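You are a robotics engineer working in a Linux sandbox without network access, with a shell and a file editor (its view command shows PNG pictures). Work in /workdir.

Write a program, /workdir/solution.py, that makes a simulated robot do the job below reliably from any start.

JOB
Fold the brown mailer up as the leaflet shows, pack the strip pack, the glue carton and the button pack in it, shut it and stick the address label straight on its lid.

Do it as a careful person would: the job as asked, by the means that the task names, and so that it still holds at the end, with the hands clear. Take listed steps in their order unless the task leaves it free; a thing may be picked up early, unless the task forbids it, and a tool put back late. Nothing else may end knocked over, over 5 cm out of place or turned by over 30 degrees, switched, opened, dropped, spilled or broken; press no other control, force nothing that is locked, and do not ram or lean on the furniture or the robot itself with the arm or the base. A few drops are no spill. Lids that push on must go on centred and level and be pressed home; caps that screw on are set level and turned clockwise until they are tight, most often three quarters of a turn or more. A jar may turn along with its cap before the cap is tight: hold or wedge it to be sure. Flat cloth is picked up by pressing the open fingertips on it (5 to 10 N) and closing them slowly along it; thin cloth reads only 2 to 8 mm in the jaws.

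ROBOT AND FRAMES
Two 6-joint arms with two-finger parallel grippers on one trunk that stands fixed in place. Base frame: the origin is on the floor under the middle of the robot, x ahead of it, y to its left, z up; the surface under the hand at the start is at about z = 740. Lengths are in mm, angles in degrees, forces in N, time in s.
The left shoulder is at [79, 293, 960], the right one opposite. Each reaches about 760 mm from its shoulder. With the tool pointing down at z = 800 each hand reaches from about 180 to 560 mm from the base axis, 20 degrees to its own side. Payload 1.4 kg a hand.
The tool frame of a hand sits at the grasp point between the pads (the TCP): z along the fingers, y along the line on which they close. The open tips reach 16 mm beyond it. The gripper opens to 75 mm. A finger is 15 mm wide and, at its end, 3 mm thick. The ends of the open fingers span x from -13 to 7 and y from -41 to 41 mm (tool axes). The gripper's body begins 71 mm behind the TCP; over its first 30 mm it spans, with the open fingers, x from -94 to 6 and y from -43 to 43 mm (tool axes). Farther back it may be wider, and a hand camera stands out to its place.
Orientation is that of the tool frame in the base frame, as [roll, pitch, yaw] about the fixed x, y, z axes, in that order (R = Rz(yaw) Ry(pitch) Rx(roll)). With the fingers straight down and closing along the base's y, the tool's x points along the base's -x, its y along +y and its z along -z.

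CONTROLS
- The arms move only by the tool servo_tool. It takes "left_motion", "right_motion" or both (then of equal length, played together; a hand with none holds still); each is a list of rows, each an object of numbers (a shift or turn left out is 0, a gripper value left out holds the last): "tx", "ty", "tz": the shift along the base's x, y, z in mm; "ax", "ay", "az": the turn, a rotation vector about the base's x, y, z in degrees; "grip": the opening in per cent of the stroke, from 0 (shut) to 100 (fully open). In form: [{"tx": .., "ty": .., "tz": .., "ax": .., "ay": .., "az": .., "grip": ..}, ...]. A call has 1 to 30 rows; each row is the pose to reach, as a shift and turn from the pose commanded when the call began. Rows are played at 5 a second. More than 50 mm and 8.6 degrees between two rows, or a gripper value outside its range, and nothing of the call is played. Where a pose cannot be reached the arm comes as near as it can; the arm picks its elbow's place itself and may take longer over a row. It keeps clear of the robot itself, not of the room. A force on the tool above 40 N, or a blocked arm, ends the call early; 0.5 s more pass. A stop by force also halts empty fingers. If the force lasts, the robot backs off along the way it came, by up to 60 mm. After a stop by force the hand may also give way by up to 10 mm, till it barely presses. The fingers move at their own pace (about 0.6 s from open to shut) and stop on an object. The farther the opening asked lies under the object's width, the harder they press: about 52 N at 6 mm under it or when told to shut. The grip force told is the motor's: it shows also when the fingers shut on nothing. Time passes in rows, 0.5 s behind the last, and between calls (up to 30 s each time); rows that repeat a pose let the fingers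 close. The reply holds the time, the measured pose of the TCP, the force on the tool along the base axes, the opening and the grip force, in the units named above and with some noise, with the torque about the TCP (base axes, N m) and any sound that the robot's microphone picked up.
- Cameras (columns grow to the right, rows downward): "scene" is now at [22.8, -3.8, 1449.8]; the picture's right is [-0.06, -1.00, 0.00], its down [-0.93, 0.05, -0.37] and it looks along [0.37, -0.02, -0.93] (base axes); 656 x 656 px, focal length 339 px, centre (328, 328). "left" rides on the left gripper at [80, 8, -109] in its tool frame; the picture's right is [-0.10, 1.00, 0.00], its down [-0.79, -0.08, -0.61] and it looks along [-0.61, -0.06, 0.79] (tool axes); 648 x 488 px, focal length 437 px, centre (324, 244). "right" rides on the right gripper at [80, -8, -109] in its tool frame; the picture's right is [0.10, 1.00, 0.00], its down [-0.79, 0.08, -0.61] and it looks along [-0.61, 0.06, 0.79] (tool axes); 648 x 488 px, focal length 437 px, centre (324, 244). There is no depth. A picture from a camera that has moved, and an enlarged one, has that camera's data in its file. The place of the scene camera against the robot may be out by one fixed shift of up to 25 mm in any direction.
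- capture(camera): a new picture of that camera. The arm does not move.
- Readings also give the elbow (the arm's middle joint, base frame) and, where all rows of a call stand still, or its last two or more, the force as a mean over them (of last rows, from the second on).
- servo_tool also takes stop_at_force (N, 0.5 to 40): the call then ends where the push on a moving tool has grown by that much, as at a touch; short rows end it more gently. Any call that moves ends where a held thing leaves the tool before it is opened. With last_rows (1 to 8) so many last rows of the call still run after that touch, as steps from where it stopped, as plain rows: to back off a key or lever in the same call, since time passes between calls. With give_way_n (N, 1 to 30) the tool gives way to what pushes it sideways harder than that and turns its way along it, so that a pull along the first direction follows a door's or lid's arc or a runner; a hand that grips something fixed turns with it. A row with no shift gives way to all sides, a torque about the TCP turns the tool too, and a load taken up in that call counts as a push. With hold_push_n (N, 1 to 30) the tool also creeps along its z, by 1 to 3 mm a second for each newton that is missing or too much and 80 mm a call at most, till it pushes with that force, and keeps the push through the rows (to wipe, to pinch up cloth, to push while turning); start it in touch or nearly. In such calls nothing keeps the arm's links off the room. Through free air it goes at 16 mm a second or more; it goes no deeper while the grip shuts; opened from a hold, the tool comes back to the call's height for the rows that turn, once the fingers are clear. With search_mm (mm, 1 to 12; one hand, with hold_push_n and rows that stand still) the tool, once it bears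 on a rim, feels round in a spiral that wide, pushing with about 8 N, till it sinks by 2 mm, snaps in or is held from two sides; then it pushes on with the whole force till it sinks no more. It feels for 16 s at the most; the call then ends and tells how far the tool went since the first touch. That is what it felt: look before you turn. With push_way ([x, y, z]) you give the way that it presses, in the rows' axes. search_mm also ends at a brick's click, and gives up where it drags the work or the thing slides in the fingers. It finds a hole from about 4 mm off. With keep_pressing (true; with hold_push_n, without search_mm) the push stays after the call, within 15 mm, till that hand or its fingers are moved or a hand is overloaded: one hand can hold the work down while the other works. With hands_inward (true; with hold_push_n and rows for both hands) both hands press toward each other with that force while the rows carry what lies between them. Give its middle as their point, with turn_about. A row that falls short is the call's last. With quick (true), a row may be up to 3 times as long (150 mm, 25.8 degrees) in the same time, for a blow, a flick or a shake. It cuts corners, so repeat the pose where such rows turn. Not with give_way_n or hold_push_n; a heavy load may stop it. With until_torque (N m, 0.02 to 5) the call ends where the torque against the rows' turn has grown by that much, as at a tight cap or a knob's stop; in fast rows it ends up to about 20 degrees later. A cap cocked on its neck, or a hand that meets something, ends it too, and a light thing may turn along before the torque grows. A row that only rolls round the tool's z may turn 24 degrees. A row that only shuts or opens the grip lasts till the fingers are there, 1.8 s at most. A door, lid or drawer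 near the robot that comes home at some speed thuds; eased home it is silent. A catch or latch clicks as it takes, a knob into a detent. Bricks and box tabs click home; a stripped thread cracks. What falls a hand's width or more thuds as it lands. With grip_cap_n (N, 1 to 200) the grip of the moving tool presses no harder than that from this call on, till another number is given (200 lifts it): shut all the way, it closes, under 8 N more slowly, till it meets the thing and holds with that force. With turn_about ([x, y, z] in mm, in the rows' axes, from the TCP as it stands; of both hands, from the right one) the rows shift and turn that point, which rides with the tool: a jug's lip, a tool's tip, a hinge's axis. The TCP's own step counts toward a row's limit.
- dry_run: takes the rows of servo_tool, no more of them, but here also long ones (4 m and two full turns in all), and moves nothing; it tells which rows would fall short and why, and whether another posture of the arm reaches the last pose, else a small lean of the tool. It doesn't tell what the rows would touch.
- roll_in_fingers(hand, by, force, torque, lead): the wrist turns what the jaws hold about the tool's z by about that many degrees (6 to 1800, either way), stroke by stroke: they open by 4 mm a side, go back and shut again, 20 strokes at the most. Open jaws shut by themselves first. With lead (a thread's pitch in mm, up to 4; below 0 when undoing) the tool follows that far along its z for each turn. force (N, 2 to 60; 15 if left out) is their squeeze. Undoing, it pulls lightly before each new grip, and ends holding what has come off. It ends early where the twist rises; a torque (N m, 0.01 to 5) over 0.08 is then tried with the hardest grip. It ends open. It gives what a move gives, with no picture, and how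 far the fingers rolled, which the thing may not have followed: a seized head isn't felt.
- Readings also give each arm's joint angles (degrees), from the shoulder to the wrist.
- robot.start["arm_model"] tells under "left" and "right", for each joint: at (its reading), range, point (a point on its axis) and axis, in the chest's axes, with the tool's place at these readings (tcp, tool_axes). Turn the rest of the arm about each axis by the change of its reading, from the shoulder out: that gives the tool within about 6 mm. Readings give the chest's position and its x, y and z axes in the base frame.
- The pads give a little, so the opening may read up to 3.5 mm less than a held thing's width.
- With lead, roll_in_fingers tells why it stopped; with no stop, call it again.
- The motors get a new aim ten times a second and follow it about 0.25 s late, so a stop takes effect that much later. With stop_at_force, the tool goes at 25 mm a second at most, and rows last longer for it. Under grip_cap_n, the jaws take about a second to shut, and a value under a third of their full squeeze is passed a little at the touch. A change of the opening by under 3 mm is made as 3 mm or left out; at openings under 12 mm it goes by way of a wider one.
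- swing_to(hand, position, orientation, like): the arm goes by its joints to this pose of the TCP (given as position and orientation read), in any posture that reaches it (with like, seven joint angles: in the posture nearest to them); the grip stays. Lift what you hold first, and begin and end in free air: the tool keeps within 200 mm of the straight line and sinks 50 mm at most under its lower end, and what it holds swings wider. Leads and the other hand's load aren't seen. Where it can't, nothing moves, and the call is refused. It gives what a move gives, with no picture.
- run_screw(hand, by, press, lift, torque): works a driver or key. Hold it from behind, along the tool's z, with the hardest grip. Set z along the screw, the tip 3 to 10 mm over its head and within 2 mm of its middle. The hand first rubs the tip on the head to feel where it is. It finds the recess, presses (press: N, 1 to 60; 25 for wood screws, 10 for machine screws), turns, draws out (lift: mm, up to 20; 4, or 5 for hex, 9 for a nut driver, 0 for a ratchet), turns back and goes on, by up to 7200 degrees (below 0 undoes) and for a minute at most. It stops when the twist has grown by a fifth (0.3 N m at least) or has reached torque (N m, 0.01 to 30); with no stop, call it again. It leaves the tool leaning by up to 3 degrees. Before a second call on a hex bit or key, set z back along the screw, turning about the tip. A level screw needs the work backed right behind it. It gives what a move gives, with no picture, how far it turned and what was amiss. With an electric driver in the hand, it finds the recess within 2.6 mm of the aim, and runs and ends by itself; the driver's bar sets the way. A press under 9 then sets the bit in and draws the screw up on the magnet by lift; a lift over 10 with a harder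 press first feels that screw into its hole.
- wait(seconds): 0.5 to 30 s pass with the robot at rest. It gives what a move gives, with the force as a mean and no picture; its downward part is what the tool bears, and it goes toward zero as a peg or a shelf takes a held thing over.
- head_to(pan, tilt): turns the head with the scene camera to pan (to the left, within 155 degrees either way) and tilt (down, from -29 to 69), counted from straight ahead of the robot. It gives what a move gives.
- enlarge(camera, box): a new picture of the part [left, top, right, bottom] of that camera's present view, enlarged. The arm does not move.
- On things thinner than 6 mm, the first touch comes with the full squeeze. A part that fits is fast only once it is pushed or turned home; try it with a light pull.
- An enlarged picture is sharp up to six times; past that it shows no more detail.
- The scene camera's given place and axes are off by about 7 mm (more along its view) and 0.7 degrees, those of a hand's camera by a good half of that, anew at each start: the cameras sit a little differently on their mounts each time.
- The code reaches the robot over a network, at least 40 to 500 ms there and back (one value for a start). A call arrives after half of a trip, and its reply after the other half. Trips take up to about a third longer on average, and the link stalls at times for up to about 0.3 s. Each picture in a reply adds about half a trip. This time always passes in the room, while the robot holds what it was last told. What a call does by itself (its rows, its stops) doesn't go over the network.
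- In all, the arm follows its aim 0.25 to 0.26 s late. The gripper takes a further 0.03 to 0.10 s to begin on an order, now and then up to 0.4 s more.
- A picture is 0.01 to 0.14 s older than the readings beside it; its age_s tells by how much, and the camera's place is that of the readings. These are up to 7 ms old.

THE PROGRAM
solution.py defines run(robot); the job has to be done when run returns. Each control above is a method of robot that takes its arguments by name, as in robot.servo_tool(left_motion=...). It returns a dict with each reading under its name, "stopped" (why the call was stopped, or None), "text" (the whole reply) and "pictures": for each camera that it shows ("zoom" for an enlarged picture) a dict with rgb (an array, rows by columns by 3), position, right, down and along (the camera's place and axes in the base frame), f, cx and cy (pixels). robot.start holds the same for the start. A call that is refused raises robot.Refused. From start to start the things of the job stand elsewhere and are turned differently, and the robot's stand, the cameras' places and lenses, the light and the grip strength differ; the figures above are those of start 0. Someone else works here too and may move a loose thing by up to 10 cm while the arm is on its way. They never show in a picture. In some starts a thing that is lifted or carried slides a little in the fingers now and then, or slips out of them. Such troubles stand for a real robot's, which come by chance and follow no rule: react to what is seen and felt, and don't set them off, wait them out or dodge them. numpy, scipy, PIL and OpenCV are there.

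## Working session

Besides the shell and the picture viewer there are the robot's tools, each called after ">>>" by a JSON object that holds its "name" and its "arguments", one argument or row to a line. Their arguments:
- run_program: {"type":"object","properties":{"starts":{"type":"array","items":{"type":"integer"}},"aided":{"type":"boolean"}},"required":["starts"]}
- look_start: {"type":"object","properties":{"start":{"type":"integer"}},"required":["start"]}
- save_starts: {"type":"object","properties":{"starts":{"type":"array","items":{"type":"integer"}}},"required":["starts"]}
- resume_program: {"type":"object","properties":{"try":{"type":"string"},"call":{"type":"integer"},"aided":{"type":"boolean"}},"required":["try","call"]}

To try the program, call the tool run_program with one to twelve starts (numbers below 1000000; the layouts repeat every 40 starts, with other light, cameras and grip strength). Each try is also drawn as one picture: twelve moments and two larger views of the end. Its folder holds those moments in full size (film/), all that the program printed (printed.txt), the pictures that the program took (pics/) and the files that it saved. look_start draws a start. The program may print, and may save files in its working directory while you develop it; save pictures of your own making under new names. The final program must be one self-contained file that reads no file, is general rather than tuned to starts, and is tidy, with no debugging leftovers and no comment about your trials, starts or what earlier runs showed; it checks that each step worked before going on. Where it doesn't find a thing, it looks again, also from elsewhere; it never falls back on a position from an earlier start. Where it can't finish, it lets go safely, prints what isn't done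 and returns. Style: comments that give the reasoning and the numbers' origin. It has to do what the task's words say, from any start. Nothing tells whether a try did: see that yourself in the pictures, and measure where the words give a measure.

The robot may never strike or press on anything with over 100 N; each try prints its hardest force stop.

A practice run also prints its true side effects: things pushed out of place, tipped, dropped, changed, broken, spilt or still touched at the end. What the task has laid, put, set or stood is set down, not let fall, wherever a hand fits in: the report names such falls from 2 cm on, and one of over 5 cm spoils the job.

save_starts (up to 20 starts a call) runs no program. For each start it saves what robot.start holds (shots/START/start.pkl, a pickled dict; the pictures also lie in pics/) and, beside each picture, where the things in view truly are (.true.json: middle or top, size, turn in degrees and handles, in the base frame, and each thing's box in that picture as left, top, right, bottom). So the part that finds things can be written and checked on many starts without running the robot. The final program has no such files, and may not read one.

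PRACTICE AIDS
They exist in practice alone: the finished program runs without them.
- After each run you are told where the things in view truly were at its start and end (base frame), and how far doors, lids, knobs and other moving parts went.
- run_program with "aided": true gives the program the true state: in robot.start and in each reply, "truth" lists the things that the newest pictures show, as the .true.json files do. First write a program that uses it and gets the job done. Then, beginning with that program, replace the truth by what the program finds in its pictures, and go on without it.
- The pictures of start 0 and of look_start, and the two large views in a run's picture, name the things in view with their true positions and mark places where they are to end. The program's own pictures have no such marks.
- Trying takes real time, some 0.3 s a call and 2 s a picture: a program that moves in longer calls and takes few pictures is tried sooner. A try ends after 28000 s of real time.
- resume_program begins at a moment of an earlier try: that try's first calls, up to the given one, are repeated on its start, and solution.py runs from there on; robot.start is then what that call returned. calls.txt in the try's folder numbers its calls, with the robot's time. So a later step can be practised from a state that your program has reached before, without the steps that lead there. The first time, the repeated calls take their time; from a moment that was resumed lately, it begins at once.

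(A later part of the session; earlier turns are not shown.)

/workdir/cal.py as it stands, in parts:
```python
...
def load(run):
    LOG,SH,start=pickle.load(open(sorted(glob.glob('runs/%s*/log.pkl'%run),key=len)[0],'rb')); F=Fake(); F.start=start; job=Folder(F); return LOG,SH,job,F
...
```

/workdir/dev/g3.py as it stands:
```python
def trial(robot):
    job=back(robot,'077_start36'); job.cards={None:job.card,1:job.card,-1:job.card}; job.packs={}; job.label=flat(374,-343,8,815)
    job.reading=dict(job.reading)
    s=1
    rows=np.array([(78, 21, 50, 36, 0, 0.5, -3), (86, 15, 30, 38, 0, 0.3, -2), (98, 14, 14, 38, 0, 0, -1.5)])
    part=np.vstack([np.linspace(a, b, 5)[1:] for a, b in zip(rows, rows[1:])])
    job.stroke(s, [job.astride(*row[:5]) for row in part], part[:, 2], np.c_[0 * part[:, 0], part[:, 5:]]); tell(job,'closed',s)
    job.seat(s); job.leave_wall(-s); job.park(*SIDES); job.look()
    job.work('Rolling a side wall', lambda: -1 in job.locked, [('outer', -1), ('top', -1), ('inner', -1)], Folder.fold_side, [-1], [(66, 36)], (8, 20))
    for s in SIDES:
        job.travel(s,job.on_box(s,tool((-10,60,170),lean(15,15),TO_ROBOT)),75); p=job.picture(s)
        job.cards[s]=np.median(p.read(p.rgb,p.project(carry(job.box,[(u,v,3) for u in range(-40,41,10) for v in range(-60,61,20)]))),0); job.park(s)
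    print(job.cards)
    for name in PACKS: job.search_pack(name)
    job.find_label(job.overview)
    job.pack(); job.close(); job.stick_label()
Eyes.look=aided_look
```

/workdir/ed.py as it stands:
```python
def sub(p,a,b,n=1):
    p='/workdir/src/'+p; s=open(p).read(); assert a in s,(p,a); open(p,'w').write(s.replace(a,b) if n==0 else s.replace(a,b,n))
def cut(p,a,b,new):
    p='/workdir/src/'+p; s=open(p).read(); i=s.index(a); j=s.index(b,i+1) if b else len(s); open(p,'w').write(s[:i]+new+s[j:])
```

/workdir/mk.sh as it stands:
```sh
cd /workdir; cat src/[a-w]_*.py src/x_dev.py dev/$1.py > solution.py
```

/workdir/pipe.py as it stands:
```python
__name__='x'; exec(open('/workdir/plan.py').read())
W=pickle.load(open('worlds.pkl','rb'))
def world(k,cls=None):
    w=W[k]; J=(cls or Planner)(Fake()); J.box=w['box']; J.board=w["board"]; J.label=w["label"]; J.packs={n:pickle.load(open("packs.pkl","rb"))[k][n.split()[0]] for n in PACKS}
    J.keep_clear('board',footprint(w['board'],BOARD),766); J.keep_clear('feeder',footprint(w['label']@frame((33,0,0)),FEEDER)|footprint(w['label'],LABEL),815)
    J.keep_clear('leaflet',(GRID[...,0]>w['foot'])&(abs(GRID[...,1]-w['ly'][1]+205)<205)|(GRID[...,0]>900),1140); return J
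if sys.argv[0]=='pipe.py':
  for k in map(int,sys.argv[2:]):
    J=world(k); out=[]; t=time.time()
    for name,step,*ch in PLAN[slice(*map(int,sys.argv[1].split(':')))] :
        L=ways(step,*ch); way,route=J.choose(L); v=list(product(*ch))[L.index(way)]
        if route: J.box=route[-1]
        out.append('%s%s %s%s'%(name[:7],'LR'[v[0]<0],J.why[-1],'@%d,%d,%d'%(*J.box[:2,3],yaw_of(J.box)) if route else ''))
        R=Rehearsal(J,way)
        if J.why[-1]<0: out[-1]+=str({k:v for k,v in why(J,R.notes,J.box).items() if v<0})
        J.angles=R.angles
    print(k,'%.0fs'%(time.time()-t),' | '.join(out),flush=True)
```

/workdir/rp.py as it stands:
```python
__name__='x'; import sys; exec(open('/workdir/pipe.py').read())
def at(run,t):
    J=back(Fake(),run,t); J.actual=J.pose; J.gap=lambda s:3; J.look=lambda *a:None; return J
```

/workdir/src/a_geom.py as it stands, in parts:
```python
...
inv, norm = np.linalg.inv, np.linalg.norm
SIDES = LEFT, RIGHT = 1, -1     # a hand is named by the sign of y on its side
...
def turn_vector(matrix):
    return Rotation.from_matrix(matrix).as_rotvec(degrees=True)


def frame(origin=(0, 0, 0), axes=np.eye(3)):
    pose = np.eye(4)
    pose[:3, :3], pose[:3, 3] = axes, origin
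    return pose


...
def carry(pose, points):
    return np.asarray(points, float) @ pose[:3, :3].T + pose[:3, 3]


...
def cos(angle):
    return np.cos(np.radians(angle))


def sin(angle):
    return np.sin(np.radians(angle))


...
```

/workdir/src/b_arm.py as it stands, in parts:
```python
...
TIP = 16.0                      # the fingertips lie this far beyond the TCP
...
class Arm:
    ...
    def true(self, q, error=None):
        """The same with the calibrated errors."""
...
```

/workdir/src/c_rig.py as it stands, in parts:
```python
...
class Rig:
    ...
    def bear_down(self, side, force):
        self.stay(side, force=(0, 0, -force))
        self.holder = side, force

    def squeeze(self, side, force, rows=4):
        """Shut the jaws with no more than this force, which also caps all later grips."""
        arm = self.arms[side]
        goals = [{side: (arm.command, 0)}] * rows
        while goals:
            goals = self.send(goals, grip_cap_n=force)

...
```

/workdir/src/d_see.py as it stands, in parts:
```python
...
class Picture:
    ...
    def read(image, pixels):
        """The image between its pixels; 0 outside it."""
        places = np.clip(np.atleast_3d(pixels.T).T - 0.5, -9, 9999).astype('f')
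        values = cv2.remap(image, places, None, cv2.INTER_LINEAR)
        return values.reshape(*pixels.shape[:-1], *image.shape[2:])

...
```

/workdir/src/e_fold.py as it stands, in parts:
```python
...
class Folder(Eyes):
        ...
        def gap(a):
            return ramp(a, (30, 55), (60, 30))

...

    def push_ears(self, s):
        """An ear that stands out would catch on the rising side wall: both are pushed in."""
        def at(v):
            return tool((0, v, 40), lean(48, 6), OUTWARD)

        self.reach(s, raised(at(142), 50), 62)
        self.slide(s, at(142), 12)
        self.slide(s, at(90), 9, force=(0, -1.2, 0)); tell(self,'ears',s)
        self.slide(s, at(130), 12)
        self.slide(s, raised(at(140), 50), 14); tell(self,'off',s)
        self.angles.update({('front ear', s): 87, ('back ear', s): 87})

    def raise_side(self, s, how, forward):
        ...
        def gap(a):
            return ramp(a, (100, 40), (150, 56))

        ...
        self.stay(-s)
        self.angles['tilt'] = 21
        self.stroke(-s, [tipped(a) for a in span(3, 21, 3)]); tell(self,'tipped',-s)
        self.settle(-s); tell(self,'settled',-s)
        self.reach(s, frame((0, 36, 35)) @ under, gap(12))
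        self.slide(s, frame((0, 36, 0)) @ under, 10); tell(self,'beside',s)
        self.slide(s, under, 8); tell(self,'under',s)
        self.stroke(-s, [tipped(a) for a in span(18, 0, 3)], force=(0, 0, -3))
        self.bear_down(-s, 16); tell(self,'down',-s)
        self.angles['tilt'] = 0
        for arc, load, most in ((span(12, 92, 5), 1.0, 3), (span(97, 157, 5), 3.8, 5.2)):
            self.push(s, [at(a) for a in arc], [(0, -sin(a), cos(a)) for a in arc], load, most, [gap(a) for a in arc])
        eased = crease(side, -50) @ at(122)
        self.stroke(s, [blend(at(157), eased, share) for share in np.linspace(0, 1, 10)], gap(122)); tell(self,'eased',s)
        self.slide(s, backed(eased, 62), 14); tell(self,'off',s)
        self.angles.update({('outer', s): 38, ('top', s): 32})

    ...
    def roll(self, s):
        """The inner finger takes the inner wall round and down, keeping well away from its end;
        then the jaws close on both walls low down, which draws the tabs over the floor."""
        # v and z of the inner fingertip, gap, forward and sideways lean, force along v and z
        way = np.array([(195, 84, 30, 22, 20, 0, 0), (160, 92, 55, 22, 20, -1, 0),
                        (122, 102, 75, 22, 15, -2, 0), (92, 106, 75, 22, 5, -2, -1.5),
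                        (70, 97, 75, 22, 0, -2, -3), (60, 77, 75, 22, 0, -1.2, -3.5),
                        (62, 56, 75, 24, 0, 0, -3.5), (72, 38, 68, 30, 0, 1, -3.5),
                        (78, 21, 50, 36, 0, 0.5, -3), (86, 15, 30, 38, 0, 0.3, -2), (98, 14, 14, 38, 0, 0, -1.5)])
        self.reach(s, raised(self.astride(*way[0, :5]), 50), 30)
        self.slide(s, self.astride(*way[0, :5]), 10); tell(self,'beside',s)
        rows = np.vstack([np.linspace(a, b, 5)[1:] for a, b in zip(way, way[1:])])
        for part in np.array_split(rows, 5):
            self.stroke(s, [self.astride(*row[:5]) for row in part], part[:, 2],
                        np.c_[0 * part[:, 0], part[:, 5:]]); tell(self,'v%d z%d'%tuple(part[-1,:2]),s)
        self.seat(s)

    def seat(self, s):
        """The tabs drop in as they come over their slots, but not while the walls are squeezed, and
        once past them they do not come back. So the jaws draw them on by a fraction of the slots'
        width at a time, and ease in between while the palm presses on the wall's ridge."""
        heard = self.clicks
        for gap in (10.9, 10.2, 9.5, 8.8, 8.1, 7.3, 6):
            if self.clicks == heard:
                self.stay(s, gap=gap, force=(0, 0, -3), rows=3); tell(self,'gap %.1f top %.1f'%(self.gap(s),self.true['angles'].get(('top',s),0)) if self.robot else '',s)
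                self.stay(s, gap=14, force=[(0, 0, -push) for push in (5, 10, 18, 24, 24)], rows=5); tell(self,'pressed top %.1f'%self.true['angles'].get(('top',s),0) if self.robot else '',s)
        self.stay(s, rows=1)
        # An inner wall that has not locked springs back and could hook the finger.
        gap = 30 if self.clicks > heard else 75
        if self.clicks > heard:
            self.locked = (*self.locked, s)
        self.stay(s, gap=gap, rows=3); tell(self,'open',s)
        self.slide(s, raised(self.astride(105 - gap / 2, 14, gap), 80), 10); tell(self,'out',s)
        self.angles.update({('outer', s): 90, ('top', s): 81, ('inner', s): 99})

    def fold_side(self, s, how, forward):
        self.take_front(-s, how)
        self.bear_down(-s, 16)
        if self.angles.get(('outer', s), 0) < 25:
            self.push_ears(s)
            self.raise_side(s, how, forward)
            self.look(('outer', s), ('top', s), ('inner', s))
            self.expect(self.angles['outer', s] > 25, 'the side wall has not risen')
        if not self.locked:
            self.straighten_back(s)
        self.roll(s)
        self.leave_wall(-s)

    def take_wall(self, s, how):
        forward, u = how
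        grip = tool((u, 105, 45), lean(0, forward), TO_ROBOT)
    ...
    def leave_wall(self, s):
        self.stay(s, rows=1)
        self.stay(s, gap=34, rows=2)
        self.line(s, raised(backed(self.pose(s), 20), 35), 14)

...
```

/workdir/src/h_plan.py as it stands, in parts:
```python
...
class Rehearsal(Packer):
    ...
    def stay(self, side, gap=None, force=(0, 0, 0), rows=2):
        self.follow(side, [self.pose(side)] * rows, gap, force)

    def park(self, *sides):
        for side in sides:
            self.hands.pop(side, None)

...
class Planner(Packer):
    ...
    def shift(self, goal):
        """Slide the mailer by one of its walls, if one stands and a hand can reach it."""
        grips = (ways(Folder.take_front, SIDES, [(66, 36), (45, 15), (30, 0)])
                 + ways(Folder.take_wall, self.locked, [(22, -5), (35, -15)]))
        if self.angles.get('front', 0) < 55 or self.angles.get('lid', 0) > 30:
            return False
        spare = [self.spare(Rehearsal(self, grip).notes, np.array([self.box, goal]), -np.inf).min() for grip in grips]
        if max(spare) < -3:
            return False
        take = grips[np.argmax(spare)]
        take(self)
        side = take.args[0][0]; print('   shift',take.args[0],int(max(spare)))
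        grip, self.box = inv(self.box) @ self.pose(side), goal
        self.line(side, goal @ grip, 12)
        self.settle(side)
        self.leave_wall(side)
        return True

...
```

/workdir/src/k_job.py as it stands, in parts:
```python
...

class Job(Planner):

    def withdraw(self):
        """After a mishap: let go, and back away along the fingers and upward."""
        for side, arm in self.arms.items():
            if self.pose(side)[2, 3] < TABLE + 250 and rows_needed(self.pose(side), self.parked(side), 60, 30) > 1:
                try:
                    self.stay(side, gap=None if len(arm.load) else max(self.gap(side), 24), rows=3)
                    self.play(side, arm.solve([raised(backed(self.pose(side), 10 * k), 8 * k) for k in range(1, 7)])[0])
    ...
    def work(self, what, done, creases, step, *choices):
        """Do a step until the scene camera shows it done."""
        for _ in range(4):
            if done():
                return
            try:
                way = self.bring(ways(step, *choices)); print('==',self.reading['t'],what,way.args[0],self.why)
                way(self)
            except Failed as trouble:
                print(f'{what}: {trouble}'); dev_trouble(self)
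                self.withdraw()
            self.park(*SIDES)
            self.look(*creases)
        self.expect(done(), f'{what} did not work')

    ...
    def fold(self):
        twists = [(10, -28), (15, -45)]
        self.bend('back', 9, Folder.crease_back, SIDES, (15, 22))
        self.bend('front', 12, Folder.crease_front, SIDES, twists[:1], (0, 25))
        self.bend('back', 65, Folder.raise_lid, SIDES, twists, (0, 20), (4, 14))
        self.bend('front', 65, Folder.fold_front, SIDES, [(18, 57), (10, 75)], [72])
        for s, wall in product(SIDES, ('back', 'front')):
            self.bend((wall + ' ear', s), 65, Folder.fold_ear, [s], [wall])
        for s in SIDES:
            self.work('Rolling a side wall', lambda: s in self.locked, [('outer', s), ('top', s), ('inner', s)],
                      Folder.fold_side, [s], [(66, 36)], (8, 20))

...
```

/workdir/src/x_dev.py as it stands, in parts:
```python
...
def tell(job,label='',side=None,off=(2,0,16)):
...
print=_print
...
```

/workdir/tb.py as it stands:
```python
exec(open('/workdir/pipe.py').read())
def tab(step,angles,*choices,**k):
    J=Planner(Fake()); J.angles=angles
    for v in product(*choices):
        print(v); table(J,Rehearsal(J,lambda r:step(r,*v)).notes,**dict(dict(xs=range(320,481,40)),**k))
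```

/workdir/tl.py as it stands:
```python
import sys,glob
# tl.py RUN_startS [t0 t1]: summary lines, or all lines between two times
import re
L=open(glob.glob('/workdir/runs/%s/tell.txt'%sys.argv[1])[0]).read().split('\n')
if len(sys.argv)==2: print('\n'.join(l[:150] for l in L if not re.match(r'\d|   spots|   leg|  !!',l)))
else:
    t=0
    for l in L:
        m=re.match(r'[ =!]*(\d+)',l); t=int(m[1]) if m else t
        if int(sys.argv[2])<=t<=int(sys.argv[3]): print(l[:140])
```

```bash
cd /workdir && python3 tl.py 078_start36 0 9999 | cut -c1-125
```

```text
1378 closed [-7.  -3.6  5.3] F12 box[445.8 -25.4  19.    0. ] Lout=90 Linn=103 Lbe=90 Lfe=91 Ltop=71 Rfe=74 front=91 Rbe=77 b
  !! 1379.9 stopped in row 2 (left hand): the held thing left the tool; the comman
1381 gap 10.8 top 69.3 [-4.7 -0.4  5.9] F16 Linn=110 Ltop=69
1383 pressed top 69.7 [-12.8   1.2  -0.4] F15
1385 gap 10.8 top 68.7 [-7.2 -1.9  4.1] F16
1386 pressed top 69.7 [-12.1   2.5  -0.2] F16
1388 gap 11.1 top 68.7 [-6.5 -1.6  3.7] F16
1390 pressed top 69.7 [-10.    2.7   0.2] F15
1392 gap 10.5 top 68.7 [-6.  -2.5  3.9] F15
1394 pressed top 69.7 [-9.7  0.9 -1.8] F15
1395 gap 10.0 top 68.8 [-5.1 -2.6  3.9] F15
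1397 pressed top 69.7 [-8.8  1.6 -1.3] F15
1399 gap 10.0 top 68.7 [-4.6 -2.6  4. ] F16
1401 pressed top 69.8 [-7.6  2.1 -0. ] F15
1403 gap 10.0 top 68.8 [-2.6 -2.7  4.6] F15
1404 pressed top 69.7 [-6.7  2.5 -1.2] F14
1408 open [2.4 0.2 7.3] F15
1410 out [ 0.4  3.3 -4.8] F15
   1424 [446.4 -32.6  18.3] Linn=110 Lbe=90 Ltop=69 
1452 gripped 2.2 [-2.7  0.6  0.3] box[447.1 -26.2  18.4   0. ] Linn=68 Lout=82 Ltop=54 Lbe=89
   shift (1, (45, 15)) 77
   1466 [473.3  70.3  10.7] front=75 Lfe=85 Lout=52 Linn=60 Lbe=86 Ltop=50 
   leg [456.4  72.4  14.3] [473.3  70.3  10.7]
1475 gripped 2.2 [ 0.1  1.  -0.3] box[473.1  76.4  10.8   0. ] front=74 Lfe=85 Linn=60 Lout=51 Lbe=86 Ltop=50 back=85
   shift (1, (30, 0)) 99
   1487 [475.5  98.    6. ] front=74 back=80 
   leg [476.4 102.4   6.3] [475.5  98.    6. ]
== 1487.3 Rolling a side wall (-1, (66, 36), 8) (-47, 10)
1495 gripped 2.4 [ 1.1  1.7 -0.3] box[478.3 105.1   6.    0. ] Lfe=86 back=79
1508 ears [-3.  -0.8 -0.6] F14 box[501.1 104.2   3.1   1. ] Rfe=142 Rbe=99 front=80
1511 off [-0.9 -1.1 -8.1] F15 Rfe=89 Rbe=82
1515 tipped [ 2.8  1.5 -0.6] box[485.1 102.1   4.7  21. ] front=74
1515 settled [ 2.8  1.5 -0.6]
1522 beside [-2.5 -1.6 -1.5] box[483.1 103.1   4.7  21. ] Rout=-2
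1524 under [ 0.2 -2.1 -4.8] box[478.6 106.1   4.5  18. ] front=78
1527 down [10.7  5.   2. ] F14 box[492.1 105.2   4.1   2. ] Rinn=2 front=81 Rtop=2 Rout=4
1529 load 1.3 [-0.6 -0.  -2.5] F15 Rinn=9 Rtop=9 Rout=15
1530 load 1.5 [ 2.9 -0.3 -1.7] F14 Rinn=12 Rtop=12 Rout=32
1532 load 1.1 [ 4.8  4.9 -2.2] F12 Rout=51
1534 load 0.8 [1.3 2.9 1.6] F13 Rinn=6 Rtop=7 Rout=70
1535 load 0.9 [ 0.2 -0.9  0.2] F13 box[493.3 105.1   3.9   1. ] Rinn=4 Rtop=5 Rout=85
1537 load 3.4 [-4.4  0.  -6.2] F13 Rfe=106 Rout=93
1538 load 3.5 [ -8.1  -9.1 -11.7] F12 Rfe=108
1540 load 3.4 [ -9.8 -16.6 -13.3] F12 Rfe=110 Rinn=2 Rtop=3
1541 load 3.5 [ -9.3 -20.8  -8.1] F11 Rfe=114
1544 eased [-1.7 -6.1 -9.1] F13 box[494.8 105.6   3.7   1. ] Rtop=1 Rfe=89 Rout=50
1546 off [-0.9 -0.7 -5.3] F12
   1546 [496.3  98.5   3.2] Rout=50 front=81 Rtop=1 Rinn=1 Rbe=82 
Rolling a side wall: the right arm cannot reach its work
    1546.0  [[0, 4, 2, 6, 4, 4], [0, -2, 1, 2, -1, -1], [-5, 1, 11], [7, 0, -4]] []
   1560 [494.1  98.2   1.4] Rout=49 front=64 Rtop=1 Rinn=1 Rbe=85 back=71 Lfe=81 
1580 gripped 2.2 [-0.1 -1.  -2. ] box[492.8 104.2   1.6   0. ] front=63 Lfe=81 Linn=58 Lout=48 Ltop=49 back=71
   shift (1, (30, 0)) 67
   1594 [417.5  24.5  -6.6] front=74 Lfe=86 
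   leg [414.1  23.2  -6.6] [417.5  24.5  -6.6]
1605 gripped 2.2 [-1.4  2.1 -3.9] box[417.   30.6  -5.8   0. ] front=74 Lfe=86 back=73 Rout=49
   shift (1, (45, 15)) 80
   1621 [406.6   5.6 -10.6] front=74 
   leg [404.1   8.2 -10.6] [406.6   5.6 -10.6]
== 1620.9 Rolling a side wall (-1, (66, 36), 8) (-21, 21)
1632 gripped 2.2 [ 1.7  1.1 -1.5] box[410.8  10.9 -10.6   0. ] front=73 Linn=60 Ltop=51 back=75
1638 before [-6.4 -1.2 -8.6] F15 box[433.9   2.8 -13.4   1. ] Rwin=-4 front=80 Rbe=85
1642 load 0.2 [-5.4 -1.2 -8.8] F14
1643 load 0.0 [-3.5 -0.4 -6. ] F13
1645 load 0.0 [-0.5 -0.6 -4.6] F13
1647 back [-1.3 -2.1 -3.4] F13
1649 out [ 0.6 -1.5 -7. ] F12
1655 beside [-4.8 -2.4 -6.5] F13 Rout=39
1657 v122 z102 [-0.9  8.  -0.3] F14 Rout=53
1660 v70 z97 [-6.9  2.9 -9.1] F15 Rout=74
1662 v62 z56 [-10.6 -29.9  -8.5] F13 box[435.4   3.1 -13.7   0. ] Rtop=40 Rout=39 Rinn=16
1665 v78 z21 [-23.8 -50.8  -9.6] F12 Rfe=22 Rout=6 Rtop=95 Rinn=3
  !! 1667.7 stopped in row 8 (right hand): the held thing left the tool; the comma
1670 v98 z14 [-16.  -60.6  -3.9] F12 box[438.9   5.4 -13.4   0. ] Rinn=-1 Rtop=117 Rout=-0 Rfe=-0
  !! 1671.4 stopped in row 2 (right hand): the held thing left the tool; the comma
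1673 gap 11.6 top 112.5 [-15.  -61.8  -3.6] F14 Rinn=1 Rtop=112
1675 pressed top 114.9 [-19.  -58.8  -9. ] F13 Rtop=115
  !! 1677.0 stopped in row 3 (right hand): the held thing left the tool; the comma
1679 gap 10.5 top 102.4 [-16.4 -64.4  -5.3] F12 box[440.2   5.4 -13.4   0. ] Rtop=102 Rinn=3 Rfe=-4
1681 pressed top 98.5 [-19.8 -63.9  -9.7] F13 Rtop=98
1682 gap 10.3 top 105.9 [-16.  -64.6  -5.7] F12 Rtop=106 Rinn=-1
1684 pressed top 99.0 [-19.4 -64.3  -9.7] F13 Rtop=99 Rinn=3
1686 gap 10.3 top 106.4 [-15.5 -64.5  -5.6] F13 Rtop=106 Rinn=-3
1688 pressed top 98.8 [-19.3 -63.   -9.4] F13 Rtop=99 Rinn=3 Rfe=-2
1690 gap 8.6 top 111.5 [-14.9 -64.5  -5.5] F13 Rtop=112 Rinn=-1
1692 pressed top 104.4 [-19.  -61.4  -9.8] F13 Rtop=104 Rinn=4
1694 gap 7.3 top 110.3 [-15.4 -64.8  -5.4] F14 Rtop=110 Rinn=-0 Rfe=-4
1696 pressed top 101.8 [-19.2 -62.6  -9.6] F13 Rtop=102 Rinn=4 Rfe=-2
1698 gap 6.2 top 108.9 [-16.3 -65.6  -6.1] F13 Rtop=109 Rinn=0 Rfe=-6
1700 pressed top 102.4 [-19.7 -64.7  -9.7] F13 Rtop=102 Rinn=4 Rfe=-3
1703 open [ -3.5 -31.3   1.5] F14 Rfe=20
1705 out [  0.2 -11.8  -8.7] F15 Rfe=23 Rout=6 Rtop=98
   1722 [447.7  18.5 -17.1] Rfe=26 Rout=13 front=67 Rtop=64 Rinn=1 back=69 
1758 gripped 2.2 [-1.8  1.1 -2.6] box[447.   24.2 -16.1   0. ] front=67 back=70 Rfe=26
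   shift (1, (45, 15)) 56
   1775 [398.2  90.1 -10.1] front=74 
   leg [397.7  93.5  -9.1] [398.2  90.1 -10.1]
== 1774.7 Rolling a side wall (-1, (66, 36), 8) (-24, 5)
1785 gripped 2.2 [ 1.2  0.6 -3.2] box[400.3  96.3  -9.9   0. ] front=73 back=72
1796 ears [-0.2  8.   5.5] F14 box[424.9  89.4 -13.4   1. ] Rfe=7 Rout=3 front=80 Rtop=62 Rinn=1
1799 off [-0.6  4.  -1.9] F16 Rfe=4 Rbe=78
1803 tipped [-1.2  4.4 -4.1] box[403.8  95.9 -11.5  21. ] Rfe=9 front=76
1804 settled [-5.4  4.2 -5.2] box[399.8  95.1 -10.9  22. ]
1812 beside [-5.2  0.9 -2.8] box[400.6  93.9  -9.9  22. ] Rout=5 Rfe=12
1814 under [-2.4  1.7 -3.4]
1817 down [13.8  2.   2.2] F14 box[416.   90.4 -11.7   3. ] front=80
1819 load 0.0 [3.1 8.3 6.3] F13 box[417.3  90.  -12.    3. ] Rtop=78
1821 load 0.0 [-1.2  7.6  0.4] F12 Rtop=71
1822 load 0.0 [-1.1  3.2 -1.2] F12 Rtop=64
1824 load 0.0 [-0.9  2.3 -2. ] F11
1825 load 0.0 [-0.7  2.6 -2.3] F11
1826 load 1.3 [ 0.2 17.2  1.5] F11 box[418.3  89.8 -11.9   2. ]
1828 load 0.0 [ 0.6  5.8 -2.5] F13
1829 load 0.0 [ 0.   1.  -3.3] F11
1831 load 0.0 [ 1.5  2.5 -1.5] F12
1834 eased [ -4.5  -4.9 -13.2] F12 Rfe=19 Rtop=55
1836 off [3.3 3.6 2.7] F11
   1836 [420.6  82.9 -12.7] Rfe=19 Rout=5 front=80 Rtop=55 Rinn=-0 Rbe=78 
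Rolling a side wall: the side wall has not risen
    1835.8  [[0, 3, 2, 4, 6, 2], [-1, -2, 0, 5, -2, -2], [-2, 2, 10], [6, 4, -2]] []
   1852 [418.3  85.1 -13.3] Rout=11 front=64 Rtop=55 Rinn=-0 
== 1851.5 Rolling a side wall (-1, (66, 36), 8) (2,)
1879 gripped 2.2 [-0.6  0.2 -2.4] box[418.   91.1 -12.9   0. ] Lfe=84 front=63
1891 ears [ -9.3 -12.8 -10.7] F14 box[455.   84.  -15.6   0. ] Rfe=55 Rout=11 front=80
1894 off [ 0.9  4.  -2.8] F14 Rfe=38
1898 tipped [ 1.2  3.8 -3.3] box[428.7  91.2 -13.1  20. ] front=76 Ltop=49
1898 settled [-2.   5.3 -5.7] box[423.4  90.5 -13.1  21. ]
1908 beside [-4.4  1.1 -3.3] box[421.   90.1 -12.8  21. ]
1910 under [-1.3  1.8 -2.3]
1914 down [14.   6.8  1. ] F12 box[435.5  85.8 -16.3   2. ] front=80
1915 load 0.0 [2.8 9.4 4.1] F13 Rtop=69
1917 load 0.0 [-0.4  5.6 -1.4] F12 Rinn=3 Rtop=90
1918 load 0.0 [ 0.4  1.6 -0.4] F12 Rinn=1 Rtop=65
1920 load 0.0 [ 0.6  1.4 -2.3] F12
1921 load 0.0 [ 0.1  1.6 -2.4] F12 box[436.7  85.3 -16.4   2. ]
1923 load 1.6 [ 2.3 15.5  0.6] F12
1924 load 0.0 [-0.1  7.1 -4. ] F13
1926 load 0.0 [-0.   3.6 -1.4] F13
1928 load 0.0 [ 0.9  2.3 -2.4] F12
1931 eased [ -2.6  -6.  -14.2] F13 box[437.9  85.  -16.6   2. ] Rfe=19 Rinn=-1 Rtop=52 Rout=6
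1932 off [3.6 3.8 3.9] F12
   1932 [439.2  78.7 -17.1] Rfe=19 Rout=6 front=80 Rtop=52 Rinn=-1 Rbe=78 
Rolling a side wall: the side wall has not risen
    1932.4  [[0, 3, 2, 3, 4, 2], [-1, -2, 1, 4, -1, -2], [-3, 1, 11], [5, 4, -3]] []
   1948 [437.3  78.5 -16.5] Rout=10 front=67 Rtop=52 Rinn=-1 
FAILED Failed('Rolling a side wall did not work') [1957, 1794, 410]
```

```bash
cd /workdir && cat > t12.py <<'E'
__name__='x'; import sys; exec(open('/workdir/rp.py').read())
import glob
def tabs(run,t0,t1,s=1):
    S=pickle.load(open(glob.glob('runs/%s*/states.pkl'%run)[0],'rb')); print(run)
    for t in sorted(S):
        if t0<=t<=t1:
            st=pickle.loads(S[t][0]); a=st['true']['angles']; o,tp,i=(a[k,s] for k in('outer','top','inner'))
            v=108.3+73*cos(o)+6.9*cos(o+tp)+74*cos(o+tp+i); z=1.4+73*sin(o)+6.9*sin(o+tp)+74*sin(o+tp+i)
            print(t,'gap%.1f'%st['arms'][s].gap,o,tp,i,'v %.2f z %.2f'%(v,z),'|',a['front'],a['back'],a['front ear',s],a['back ear',s],st['devi'][2])
tabs('078_start36',1378,1411); tabs('077_start36',1378,1390); tabs('076_start36',1479,1495); tabs('076_start36',1530,1548)
E
python3 t12.py; grep -h -i -E "slot|tab" shots/36/pics/*.true.json | head -5; grep -n -E "click" runs/076_start36/tell.txt
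```

```text
078_start36
1378.4 gap14.0 90.3 70.9 102.7 v 93.52 z 3.04 | 90.6 86.9 90.6 90.4 [0, 0, 4]
1381.0 gap10.9 89.9 69.3 109.6 v 100.43 z 2.87 | 90.4 86.8 89.6 89.6 [0, -1, 3]
1382.8 gap14.0 89.9 69.7 109.2 v 100.41 z 2.82 | 90.3 86.8 89.6 89.6 [0, 2, 26]
1384.6 gap10.2 90.3 68.7 110.2 v 100.44 z 2.88 | 90.3 86.8 90.1 90.1 [-1, 0, 6]
1386.4 gap14.0 89.9 69.7 109.1 v 100.28 z 2.82 | 90.3 86.8 89.6 89.6 [0, 2, 25]
1388.2 gap9.5 90.4 68.7 110.2 v 100.44 z 2.87 | 90.3 86.8 90.6 90.6 [0, -1, 6]
1390.0 gap14.0 89.9 69.7 109.2 v 100.41 z 2.82 | 90.2 86.8 89.6 89.6 [3, 0, 24]
1391.8 gap8.8 90.3 68.7 110.2 v 100.44 z 2.88 | 90.2 86.8 90.6 90.6 [3, 0, 7]
1393.6 gap14.0 89.9 69.7 109.2 v 100.41 z 2.82 | 90.2 86.8 89.6 89.6 [-2, 3, 26]
1395.4 gap8.1 90.3 68.8 110.2 v 100.57 z 2.87 | 90.2 86.8 90.1 90.2 [0, 1, 8]
1397.2 gap14.0 89.9 69.7 109.3 v 100.54 z 2.82 | 90.1 86.7 89.6 89.6 [-1, 2, 26]
1399.0 gap7.3 90.3 68.7 110.3 v 100.57 z 2.88 | 90.1 86.7 90.6 90.5 [0, 0, 8]
1400.8 gap14.0 89.9 69.8 109.0 v 100.28 z 2.81 | 90.1 86.7 89.6 89.6 [2, 1, 24]
1402.6 gap6.0 90.3 68.8 110.1 v 100.44 z 2.87 | 90.2 86.7 90.0 90.0 [2, 0, 7]
1404.4 gap14.0 89.9 69.7 109.2 v 100.41 z 2.82 | 90.1 86.7 89.6 89.6 [0, 4, 25]
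1405.7 gap14.0 89.9 69.4 109.5 v 100.42 z 2.86 | 90.1 86.7 89.6 89.6 [1, 0, -1]
1407.5 gap75.0 89.9 69.2 109.6 v 100.30 z 2.88 | 90.1 86.7 89.6 89.6 [2, -1, 1]
1409.9 gap75.0 89.9 69.3 109.6 v 100.43 z 2.87 | 90.1 86.7 89.6 89.6 [0, 0, -5]
077_start36
1378.3 gap0.0 90.0 69.9 110.2 v 101.95 z 2.77 | 90.4 86.9 89.6 89.6 [3, -4, 5]
1381.5 gap0.0 90.0 69.9 110.1 v 101.82 z 2.77 | 90.4 86.9 89.6 89.6 [3, -4, 5]
1382.9 gap0.0 90.0 69.9 110.1 v 101.82 z 2.77 | 90.4 86.9 89.6 89.6 [3, -4, 10]
1384.3 gap0.0 90.0 69.9 110.1 v 101.82 z 2.77 | 90.4 86.9 89.6 89.6 [2, -3, 16]
1385.7 gap0.0 90.0 70.0 110.1 v 101.95 z 2.76 | 90.4 86.9 89.6 89.6 [0, -1, 23]
1387.1 gap0.0 90.0 70.0 110.1 v 101.95 z 2.76 | 90.4 86.9 89.6 89.6 [-2, -1, 4]
1388.9 gap75.0 89.9 69.3 109.5 v 100.30 z 2.87 | 90.4 86.9 89.6 89.6 [-1, -1, 2]
076_start36
1479.5 gap0.0 90.0 69.1 111.0 v 101.98 z 2.86 | 89.1 86.8 89.6 89.6 [4, -6, 2]
1482.8 gap0.0 90.0 69.1 110.9 v 101.85 z 2.86 | 89.1 86.8 89.6 89.6 [5, -6, 1]
1484.2 gap0.0 90.0 69.1 110.9 v 101.85 z 2.86 | 89.1 86.8 89.6 89.6 [5, -6, 7]
1485.5 gap0.0 90.0 69.6 110.4 v 101.83 z 2.81 | 89.1 86.8 89.6 89.6 [4, -4, 14]
1486.9 gap0.0 89.9 71.3 108.7 v 101.77 z 2.62 | 89.1 86.8 89.6 89.6 [2, -4, 19]
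1488.2 gap0.0 89.9 72.4 107.7 v 101.85 z 2.50 | 89.1 86.8 89.6 89.6 [0, -4, 0]
1489.9 gap75.0 89.8 76.1 103.2 v 100.70 z 2.09 | 89.1 86.8 89.6 89.6 [3, -4, 0]
1493.0 gap75.0 89.7 76.6 102.7 v 100.69 z 2.04 | 89.1 86.8 89.6 89.6 [0, 2, -5]
1494.2 gap75.0 89.7 76.7 102.6 v 100.68 z 2.03 | 89.1 86.8 89.6 89.6 [0, 2, -5]
076_start36
1530.6 gap34.0 89.7 76.8 102.5 v 100.68 z 2.02 | 89.1 86.8 89.6 89.6 [0, 0, 3]
1532.4 gap34.0 89.7 76.8 102.5 v 100.68 z 2.02 | 89.1 86.8 89.6 89.6 [0, -2, 4]
1534.2 gap0.0 89.9 77.1 103.2 v 101.96 z 1.95 | 88.1 86.7 89.6 89.6 [-2, -2, 7]
1537.2 gap0.0 89.8 77.0 103.2 v 101.84 z 1.98 | 87.7 86.7 89.6 89.6 [6, -4, -1]
1538.2 gap0.0 89.8 76.9 103.3 v 101.84 z 1.99 | 87.7 86.7 89.6 89.6 [6, -5, -2]
1540.0 gap34.0 89.7 77.0 102.3 v 100.68 z 2.00 | 87.5 86.6 89.6 89.6 [1, 0, 0]
1541.6 gap34.0 89.7 77.0 102.3 v 100.68 z 2.00 | 87.5 86.6 89.6 89.6 [1, 0, -5]
1545.7 gap34.0 89.7 77.0 102.3 v 100.68 z 2.00 | 87.5 86.6 89.6 89.6 [1, -2, 4]
1546.7 gap34.0 89.7 77.0 102.3 v 100.68 z 2.00 | 87.5 86.6 89.6 89.6 [0, -2, 3]
104:  !! 1577.1 heard: click, click
```

```bash
cd /workdir && cat > t13.py <<'E'
__name__='x'; import sys; exec(open('/workdir/rp.py').read())
import glob
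def devs(run,t0,t1,s):
    S=pickle.load(open(glob.glob('runs/%s*/states.pkl'%run)[0],'rb')); print(run)
    for t in sorted(S):
        if t0<=t<=t1:
            st=pickle.loads(S[t][0]); a=st['arms'][s]; d=np.array(st['devi'][s<0]); q=a.ordered-d; B=st['box'][:3,:3]
            P,Q=a.true(a.aim)[0][0],a.true(q)[0][0]; M=st['true']['M']
            print(t,a.aim.round(),(a.ordered-a.aim).round(),(q-a.aim).round(),B.T@(carry(Q,(0,0,16))-carry(P,(0,0,16))).round(),(B.T@turn_vector(Q[:3,:3]@P[:3,:3].T)).round(),st['devi'][2+(s<0)],'box %.0f'%M[0,3],st['true']['angles']['front'],st['true']['tilt'])
devs('078_start36',1493,1502,1); devs('078_start36',1511,1528,1); devs('078_start36',1630,1638,1); devs('077_start36',1290,1298,-1);devs('077_start36',1306,1325,-1)
E
python3 t13.py | tr -s ' ' | sed 's/\. / /g; s/\.\]/]/g'
```

```text
078_start36
1493.5 [ 15 18 137 -2 62 -67] [ 0 1 1 -1 1 1] [ 0 -1 1 1 0 -0] [-8.8 1.9 -2 ] [ 1 1 -0] [1, 2, 4] box 477 74.1 0
1495.3 [ 15 18 137 -2 62 -67] [ 0 1 1 -1 1 1] [ 0 -1 1 -1 1 -0] [0.1 1 1 ] [ 1 -1 0] [2, 1, 4] box 478 72.9 0
1496.9 [ 11 27 118 24 56 -69] [-0 2 -0 2 0 -1] [-0 -1 1 -3 2 -2] [17.5 4.2 5 ] [ 1 -5 -1] [-8, 0, 4] box 498 80.7 2
1498.3 [ 11 27 118 24 56 -69] [-0 5 2 4 5 -1] [-0 0 -0 -3 2 -4] [19.5 4 1 ] [ 1 -6 -2] [-8, 0, 14] box 500 80.4 1
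078_start36
1511.3 [ 11 27 118 24 56 -69] [-0 5 2 4 5 -1] [-0 0 -0 -3 2 -5] [20.5 3.9 1 ] [ 1 -6 -3] [-6, 1, 13] box 501 80.5 1
1512.7 [ 11 27 118 24 56 -69] [-0 1 -1 1 -1 -1] [-0 0 -1 -3 1 -4] [22 -1.3 4 ] [-0 -6 -3] [-3, 0, 1] box 502 80.7 1
1514.9 [ 9 31 99 48 53 -71] [-0 1 -1 1 -1 -1] [-0 -1 1 -2 1 -2] [ 6.4 3.4 -1 ] [ 0 -3 -1] [-10, 0, -1] box 485 74.3 21
1520.0 [ 9 31 99 48 53 -71] [-0 1 -1 1 -1 -1] [-0 -1 1 -1 1 -2] [ 1.5 4.9 -1 ] [ 1 -2 -1] [-8, 0, 0] box 483 74.7 21
1521.6 [ 9 31 99 48 53 -71] [-0 1 -1 1 -1 -1] [-0 -1 1 -1 1 -2] [ 1.5 4.9 -1 ] [ 1 -2 -1] [-8, -1, -1] box 483 75.1 21
1523.6 [ 9 31 99 48 53 -71] [-0 1 -1 1 -1 -1] [-0 -1 1 0 1 -2] [-2.4 6.3 -1 ] [ 1 -1 -1] [-8, 0, 0] box 479 78.5 18
1525.8 [ 11 27 118 24 56 -69] [ 0 -1 1 -1 2 1] [-1 -2 0 -2 1 -2] [12.6 4.7 8 ] [ 0 -4 -1] [3, 1, 6] box 490 80.8 4
1527.2 [ 11 27 118 24 56 -69] [0 3 4 2 7 1] [ 0 -1 2 -3 2 -2] [9.3 2.1 2 ] [ 1 -5 -2] [-2, 2, 14] box 492 80.8 2
078_start36
1630.1 [ 27 17 138 0 60 -71] [ 0 1 1 -1 1 1] [ 0 0 1 -0 0 -0] [-8.2 0.5 -6 ] [ 0 1 -0] [3, 2, 5] box 409 74.1 0
1631.9 [ 27 17 138 0 60 -71] [ 0 1 1 -1 1 1] [ 0 0 1 -2 1 -0] [ 0.8 1.2 -3 ] [ 1 -1 0] [1, 1, 3] box 411 72.6 0
1633.5 [ 24 27 118 26 55 -73] [-0 2 -0 2 0 -1] [ 1 -1 1 -4 2 -1] [17.8 -2.8 5 ] [ 1 -6 -1] [-8, 1, 4] box 430 80.4 3
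1634.9 [ 24 27 118 26 55 -73] [-0 5 2 4 5 -1] [-0 0 1 -4 2 -4] [20.5 4.9 -2 ] [ 1 -6 -2] [-8, 2, 14] box 433 80.2 1
077_start36
1290.2 [ 18 22 127 10 52 -88] [ 0 1 1 -1 1 1] [-1 0 -1 2 0 -0] [-0.3 -4.1 0 ] [-0 1 -1] [1, -2, 4] box 456 73.4 0
1292.0 [ 18 22 127 10 52 -88] [ 0 1 1 -1 1 1] [-1 0 -0 1 0 -0] [-3.5 -4.1 -3 ] [-0 1 -1] [1, -1, 5] box 456 73.8 0
1293.7 [ 18 34 104 37 52 -88] [ 0 2 -0 2 2 0] [-1 0 -0 1 0 0] [ 1.2 -5.7 0 ] [-0 0 -1] [-7, -2, 3] box 458 89.0 0
1295.1 [ 18 34 104 37 52 -88] [0 6 2 3 8 0] [-1 1 -0 1 0 -1] [-3.8 -5 -3 ] [-0 1 -0] [-5, -2, 15] box 458 89.1 0
077_start36
1306.1 [ 18 34 104 37 52 -88] [0 6 2 3 8 0] [-1 1 -1 1 0 -1] [ 3.5 -5.4 1 ] [-0 0 -0] [-3, -3, 15] box 458 89.2 0
1307.5 [ 18 34 104 37 52 -88] [ 0 1 -1 1 1 0] [-1 0 -1 1 0 0] [ 1.6 -4.7 1 ] [-0 1 -1] [-4, -2, 0] box 458 89.2 0
1309.7 [ 19 57 56 83 52 -88] [ 0 1 -1 1 1 -1] [-1 0 -1 -3 0 -1] [16.1 -5.4 -3 ] [ 0 -4 -0] [-14, -2, -1] box 479 87.7 18
1311.1 [ 19 52 64 80 52 -88] [ 0 -1 1 -1 0 1] [-1 2 -1 1 0 -0] [-0.6 -5.1 -7 ] [-0 1 -0] [13, 2, -1] box 448 91.1 19
1317.2 [ 19 52 64 80 52 -88] [ 0 -1 1 -1 0 1] [-1 1 -1 1 0 -0] [ 1.2 -5.7 -1 ] [-0 0 -0] [14, 2, -1] box 447 91.2 19
1318.9 [ 19 52 64 80 52 -88] [ 0 -1 1 -1 0 1] [-1 1 -1 1 0 -0] [ 1.2 -5.7 -1 ] [-0 0 -0] [12, 2, -1] box 447 91.2 19
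1320.7 [ 19 52 64 80 52 -88] [ 0 -1 1 -1 0 1] [-1 1 -1 1 0 -0] [ 1.2 -5.7 -1 ] [-0 0 -0] [13, 1, -1] box 448 91.6 19
1322.9 [ 18 34 104 37 52 -88] [-0 -0 1 -1 1 -0] [-0 1 -1 2 0 -1] [-6.3 -3.1 -1 ] [-0 2 0] [6, 1, 4] box 445 90.9 0
1324.5 [ 18 34 104 37 52 -88] [-0 3 4 1 7 0] [-0 0 1 2 1 -1] [-11.1 -4.7 -3 ] [-1 2 0] [4, 2, 13] box 445 90.2 0
```

```bash
cd /workdir && python3 - <<'E'
exec(open('/workdir/ed.py').read())
cut('e_fold.py',"    def seat(","        self.stay(s, rows=1)\n        # An inner",'''    def seat(self, s):
        """The tabs are over their slots when the jaws read 8.9 to 9.8 mm, but the pads' friction holds
        them up. So the palm presses on the wall's ridge, and the jaws open while it does."""
        heard = self.clicks
        for grip in (24, 200, 15, 35):
            if self.clicks == heard:
                self.stay(s, rows=1)
                self.squeeze(s, grip, 5); tell(self,'gap %.1f %.0fN'%(self.gap(s),self.reading[self.arms[s].name+'_grasp_force']),s)
                self.stay(s, gap=[0] * 4 + [14] * 4, force=[(0, 0, -min(8 * row, 25)) for row in range(1, 9)], rows=8); tell(self,'pressed',s)
''')
sub('e_fold.py',"""tuple(part[-1,:2]),s)
        self.seat(s)
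""","""tuple(part[-1,:2]),s)
""")
sub('e_fold.py',"""        self.roll(s)
        self.leave_wall(-s)
""","""        self.roll(s)
        # A front wall that is held too far in would wedge the inner wall.
        self.leave_wall(-s)
        self.seat(s)
""")
sub('e_fold.py',"""        self.bear_down(-s, 16); tell(self,'down',-s)
""","""        self.bear_down(-s, 16); tell(self,'down',-s)
        self.go_by_holder()
""")
sub('e_fold.py',"""        self.bear_down(-s, 16)
        if self.angles.get(('outer', s), 0) < 25:""","""        self.bear_down(-s, 16)
        self.go_by_holder()
        if self.angles.get(('outer', s), 0) < 25:""")
sub('e_fold.py',"    def push_ears(",'''    def go_by_holder(self):
        """The front wall goes where the hand that pinches it truly is."""
        meant, actual = (carry(inv(self.box) @ pose, (2, 0, TIP + 45))
                         for pose in (self.pose(self.holder[0]), self.actual(self.holder[0])))
        self.box = self.box @ frame(((actual - meant)[0], 0, 0))

    def push_ears(''')
sub('k_job.py',"for _ in range(4):\n            if done","for _ in range(TRIES):\n            if done")
sub('k_job.py',"class Job(Planner):","TRIES = 4\n\n\nclass Job(Planner):")
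sub('k_job.py',"Folder.fold_side, [s], [(66, 36)], (8, 20))","Folder.fold_side, [s], [(52 if self.locked else 66, 36)], (8, 20))")
s=open('/workdir/dev/g3.py').read()
s=s.replace("job.seat(s); job.leave_wall(-s); job.park(*SIDES); job.look()","job.leave_wall(-s); job.seat(s); job.park(*SIDES); job.look(); assert job.locked").replace("[(66, 36)]","[(52, 36)]")+"TRIES=1\n"
open('/workdir/dev/g3.py','w').write(s)
E
sh mk.sh g3; cat > t10.py <<'E'
__name__='x'; import sys; exec(open('/workdir/tb.py').read())
K=dict(xs=range(340,501,40))
Planner.locked=(-1,)
tab(Folder.fold_side,A(front=75,back=88,ears=80,rolled=(-1,)),[1],[(52,36),(52,42),(56,30)],[8],**K)
E
python3 t10.py
```

```text
(1, (52, 36), 8)
500          |         |    .11  |  111110 | 111110. |  .1100  |         
460          |         |   01111 | 0111110 |1111110. | 11110.  |         
420          |     1111|  .111110| 0111110.|1111110. |         |         
380          |    11111|   11111.|  111110.| ....... |         |         
340          |         |   .0..0.|  .......|         |         |         
(1, (52, 42), 8)
500          |         |    .33  |  333332 | 3333322 |  3333.  |         
460          |         |   03333 | 0333332 |33333321 | 33332.  |         
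420          |     2333|  .333332| 03333321|13333321 |         |         
380          |    10001|   333332|  1133321| ....... |         |         
340          |         |   .0.. 0|  ...... |         |         |         
(1, (56, 30), 8)
500          |         |    .00  |  00000. |  0000.. |   00..  |         
460          |         |   00000 | 000000. | 00000.. | 0000..  |         
420          |     000.|  .0000..| 000000. |000000.  |         |         
380          |    0000.|   0000..|  00000. | ......  |         |         
340          |         |   .0000.|  ...... |         |         |         
```

```bash
cd /workdir && sed -i 's/\[(52 if self.locked else 66, 36)\]/[(55, 42)]/' src/k_job.py && sed -i 's/\[(52, 36)\]/[(55, 42)]/' dev/g3.py && sed -i 's/\[(66, 36), (45, 15), (30, 0)\]/[(55, 36), (45, 15), (30, 0)]/' src/h_plan.py && sh mk.sh g3
```

```text
(no output)
```

>>> {"name": "resume_program", "arguments": {
  "try": "077_start36",
  "call": 511,
  "aided": true
}}

```text
start 36: the program ran to its end; ended at 1715 s after 132 calls; force stops 0; side effects: ml strips was dropped, not set down; strip pack was let fall 5 cm into its place; picture: runs/079_start36/film.png
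truly, at the start (base frame, mm): brown mailer middle [365.0, -1.0, 741.0], turned -83.0 degrees; strip pack middle [617.0, 342.0, 757.0], turned -90.0 degrees; brown mailer inside top [369.0, 0.0, 743.0], turned -83.0 degrees; glue carton middle [542.0, 343.0, 757.0], turned -90.0 degrees; button pack middle [467.0, 343.0, 757.0], turned -90.0 degrees; address label middle [374.0, -343.0, 815.0], turned -82.0 degrees; brown mailer right front ear middle [280.0, -147.0, 741.0], turned to -0.0 degrees (shut 90.0, open 0.0); brown mailer right outer wall middle [382.0, -145.0, 741.0], turned to 0.0 degrees (shut 90.0, open 0.0); brown mailer front wall middle [263.0, -13.0, 741.0], turned to 0.0 degrees (shut 90.0, open 0.0); brown mailer right wall top middle [387.0, -184.0, 741.0], turned to 0.0 degrees (shut 90.0, open 0.0); brown mailer right inner wall middle [391.0, -223.0, 741.0], turned to 0.0 degrees (shut 90.0, open 0.0); brown mailer right back ear middle [482.0, -123.0, 741.0], turned to 0.0 degrees (shut 90.0, open 0.0); brown mailer back wall middle [467.0, 11.0, 741.0], turned to -0.0 degrees (shut 90.0, open 0.0); brown mailer left front ear middle [248.0, 121.0, 741.0], turned to -0.0 degrees (shut 90.0, open 0.0); label feeder middle [406.0, -338.0, 777.0], turned -82.0 degrees; brown mailer left outer wall middle [348.0, 143.0, 741.0], turned to 0.0 degrees (shut 90.0, open 0.0)
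truly, at the end (base frame, mm): brown mailer middle [376.0, 104.0, 741.0], turned -90.0 degrees; strip pack middle [605.0, 349.0, 757.0], turned -90.0 degrees; brown mailer inside top [380.0, 104.0, 743.0], turned -90.0 degrees; glue carton middle [542.0, 343.0, 757.0], turned -90.0 degrees; button pack middle [467.0, 343.0, 757.0], turned -90.0 degrees; address label middle [374.0, -343.0, 815.0], turned -82.0 degrees; label feeder middle [406.0, -339.0, 777.0], turned -82.0 degrees; brown mailer left lid wing middle [443.0, 229.0, 880.0], turned to 1.2 degrees (shut 90.0, open 0.0); brown mailer left wall top middle [375.0, 209.0, 815.0], turned to 87.1 degrees (shut 90.0, open 0.0); brown mailer left front ear middle [340.0, 209.0, 776.0], turned to 89.6 degrees (shut 90.0, open 0.0); brown mailer left outer wall middle [375.0, 213.0, 778.0], turned to 89.6 degrees (shut 90.0, open 0.0); brown mailer left inner wall middle [375.0, 206.0, 779.0], turned to 92.3 degrees (shut 90.0, open 0.0); order picking board middle [542.0, 343.0, 744.0], turned -90.0 degrees; brown mailer tuck flap middle [446.0, 104.0, 977.0], turned to -0.0 degrees (shut 90.0, open 0.0); brown mailer lid middle [444.0, 104.0, 879.0], turned to -0.4 degrees (shut 90.0, open 0.0); brown mailer front wall middle [310.0, 104.0, 778.0], turned to 90.8 degrees (shut 90.0, open 0.0)
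truly, parts that move: brown mailer right front ear turns from 90 (shut) to 0 (open) degrees: -0 at the start, -0 to 121.1 on the way, 89.6 at the end; brown mailer right outer wall turns from 90 (shut) to 0 (open) degrees: 0 at the start, -4.1 to 90.3 on the way, 89.6 at the end; brown mailer front wall turns from 90 (shut) to 0 (open) degrees: 0 at the start, 0 to 90.9 on the way, 90.8 at the end; brown mailer right wall top turns from 90 (shut) to 0 (open) degrees: 0 at the start, -1 to 99.5 on the way, 90.2 at the end; brown mailer right inner wall turns from 90 (shut) to 0 (open) degrees: 0 at the start, -0.7 to 104 on the way, 89.2 at the end; brown mailer right back ear turns from 90 (shut) to 0 (open) degrees: 0 at the start, 0 to 119 on the way, 89.6 at the end; brown mailer back wall turns from 90 (shut) to 0 (open) degrees: -0 at the start, -0 to 89.3 on the way, 89.3 at the end; brown mailer left front ear turns from 90 (shut) to 0 (open) degrees: -0 at the start, -0 to 91.7 on the way, 89.6 at the end
{None: array([198.6, 167.6, 134.9], dtype=float32), 1: array([134. , 116.9,  92. ], dtype=float32), -1: array([153.8, 125.6, 102.3], dtype=float32)}
Packing the strip pack: the pack has slipped out of the fingers
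FAILED Failed('Packing the strip pack did not work') [1976, 1834, 1806, 410]
cpu 61
```

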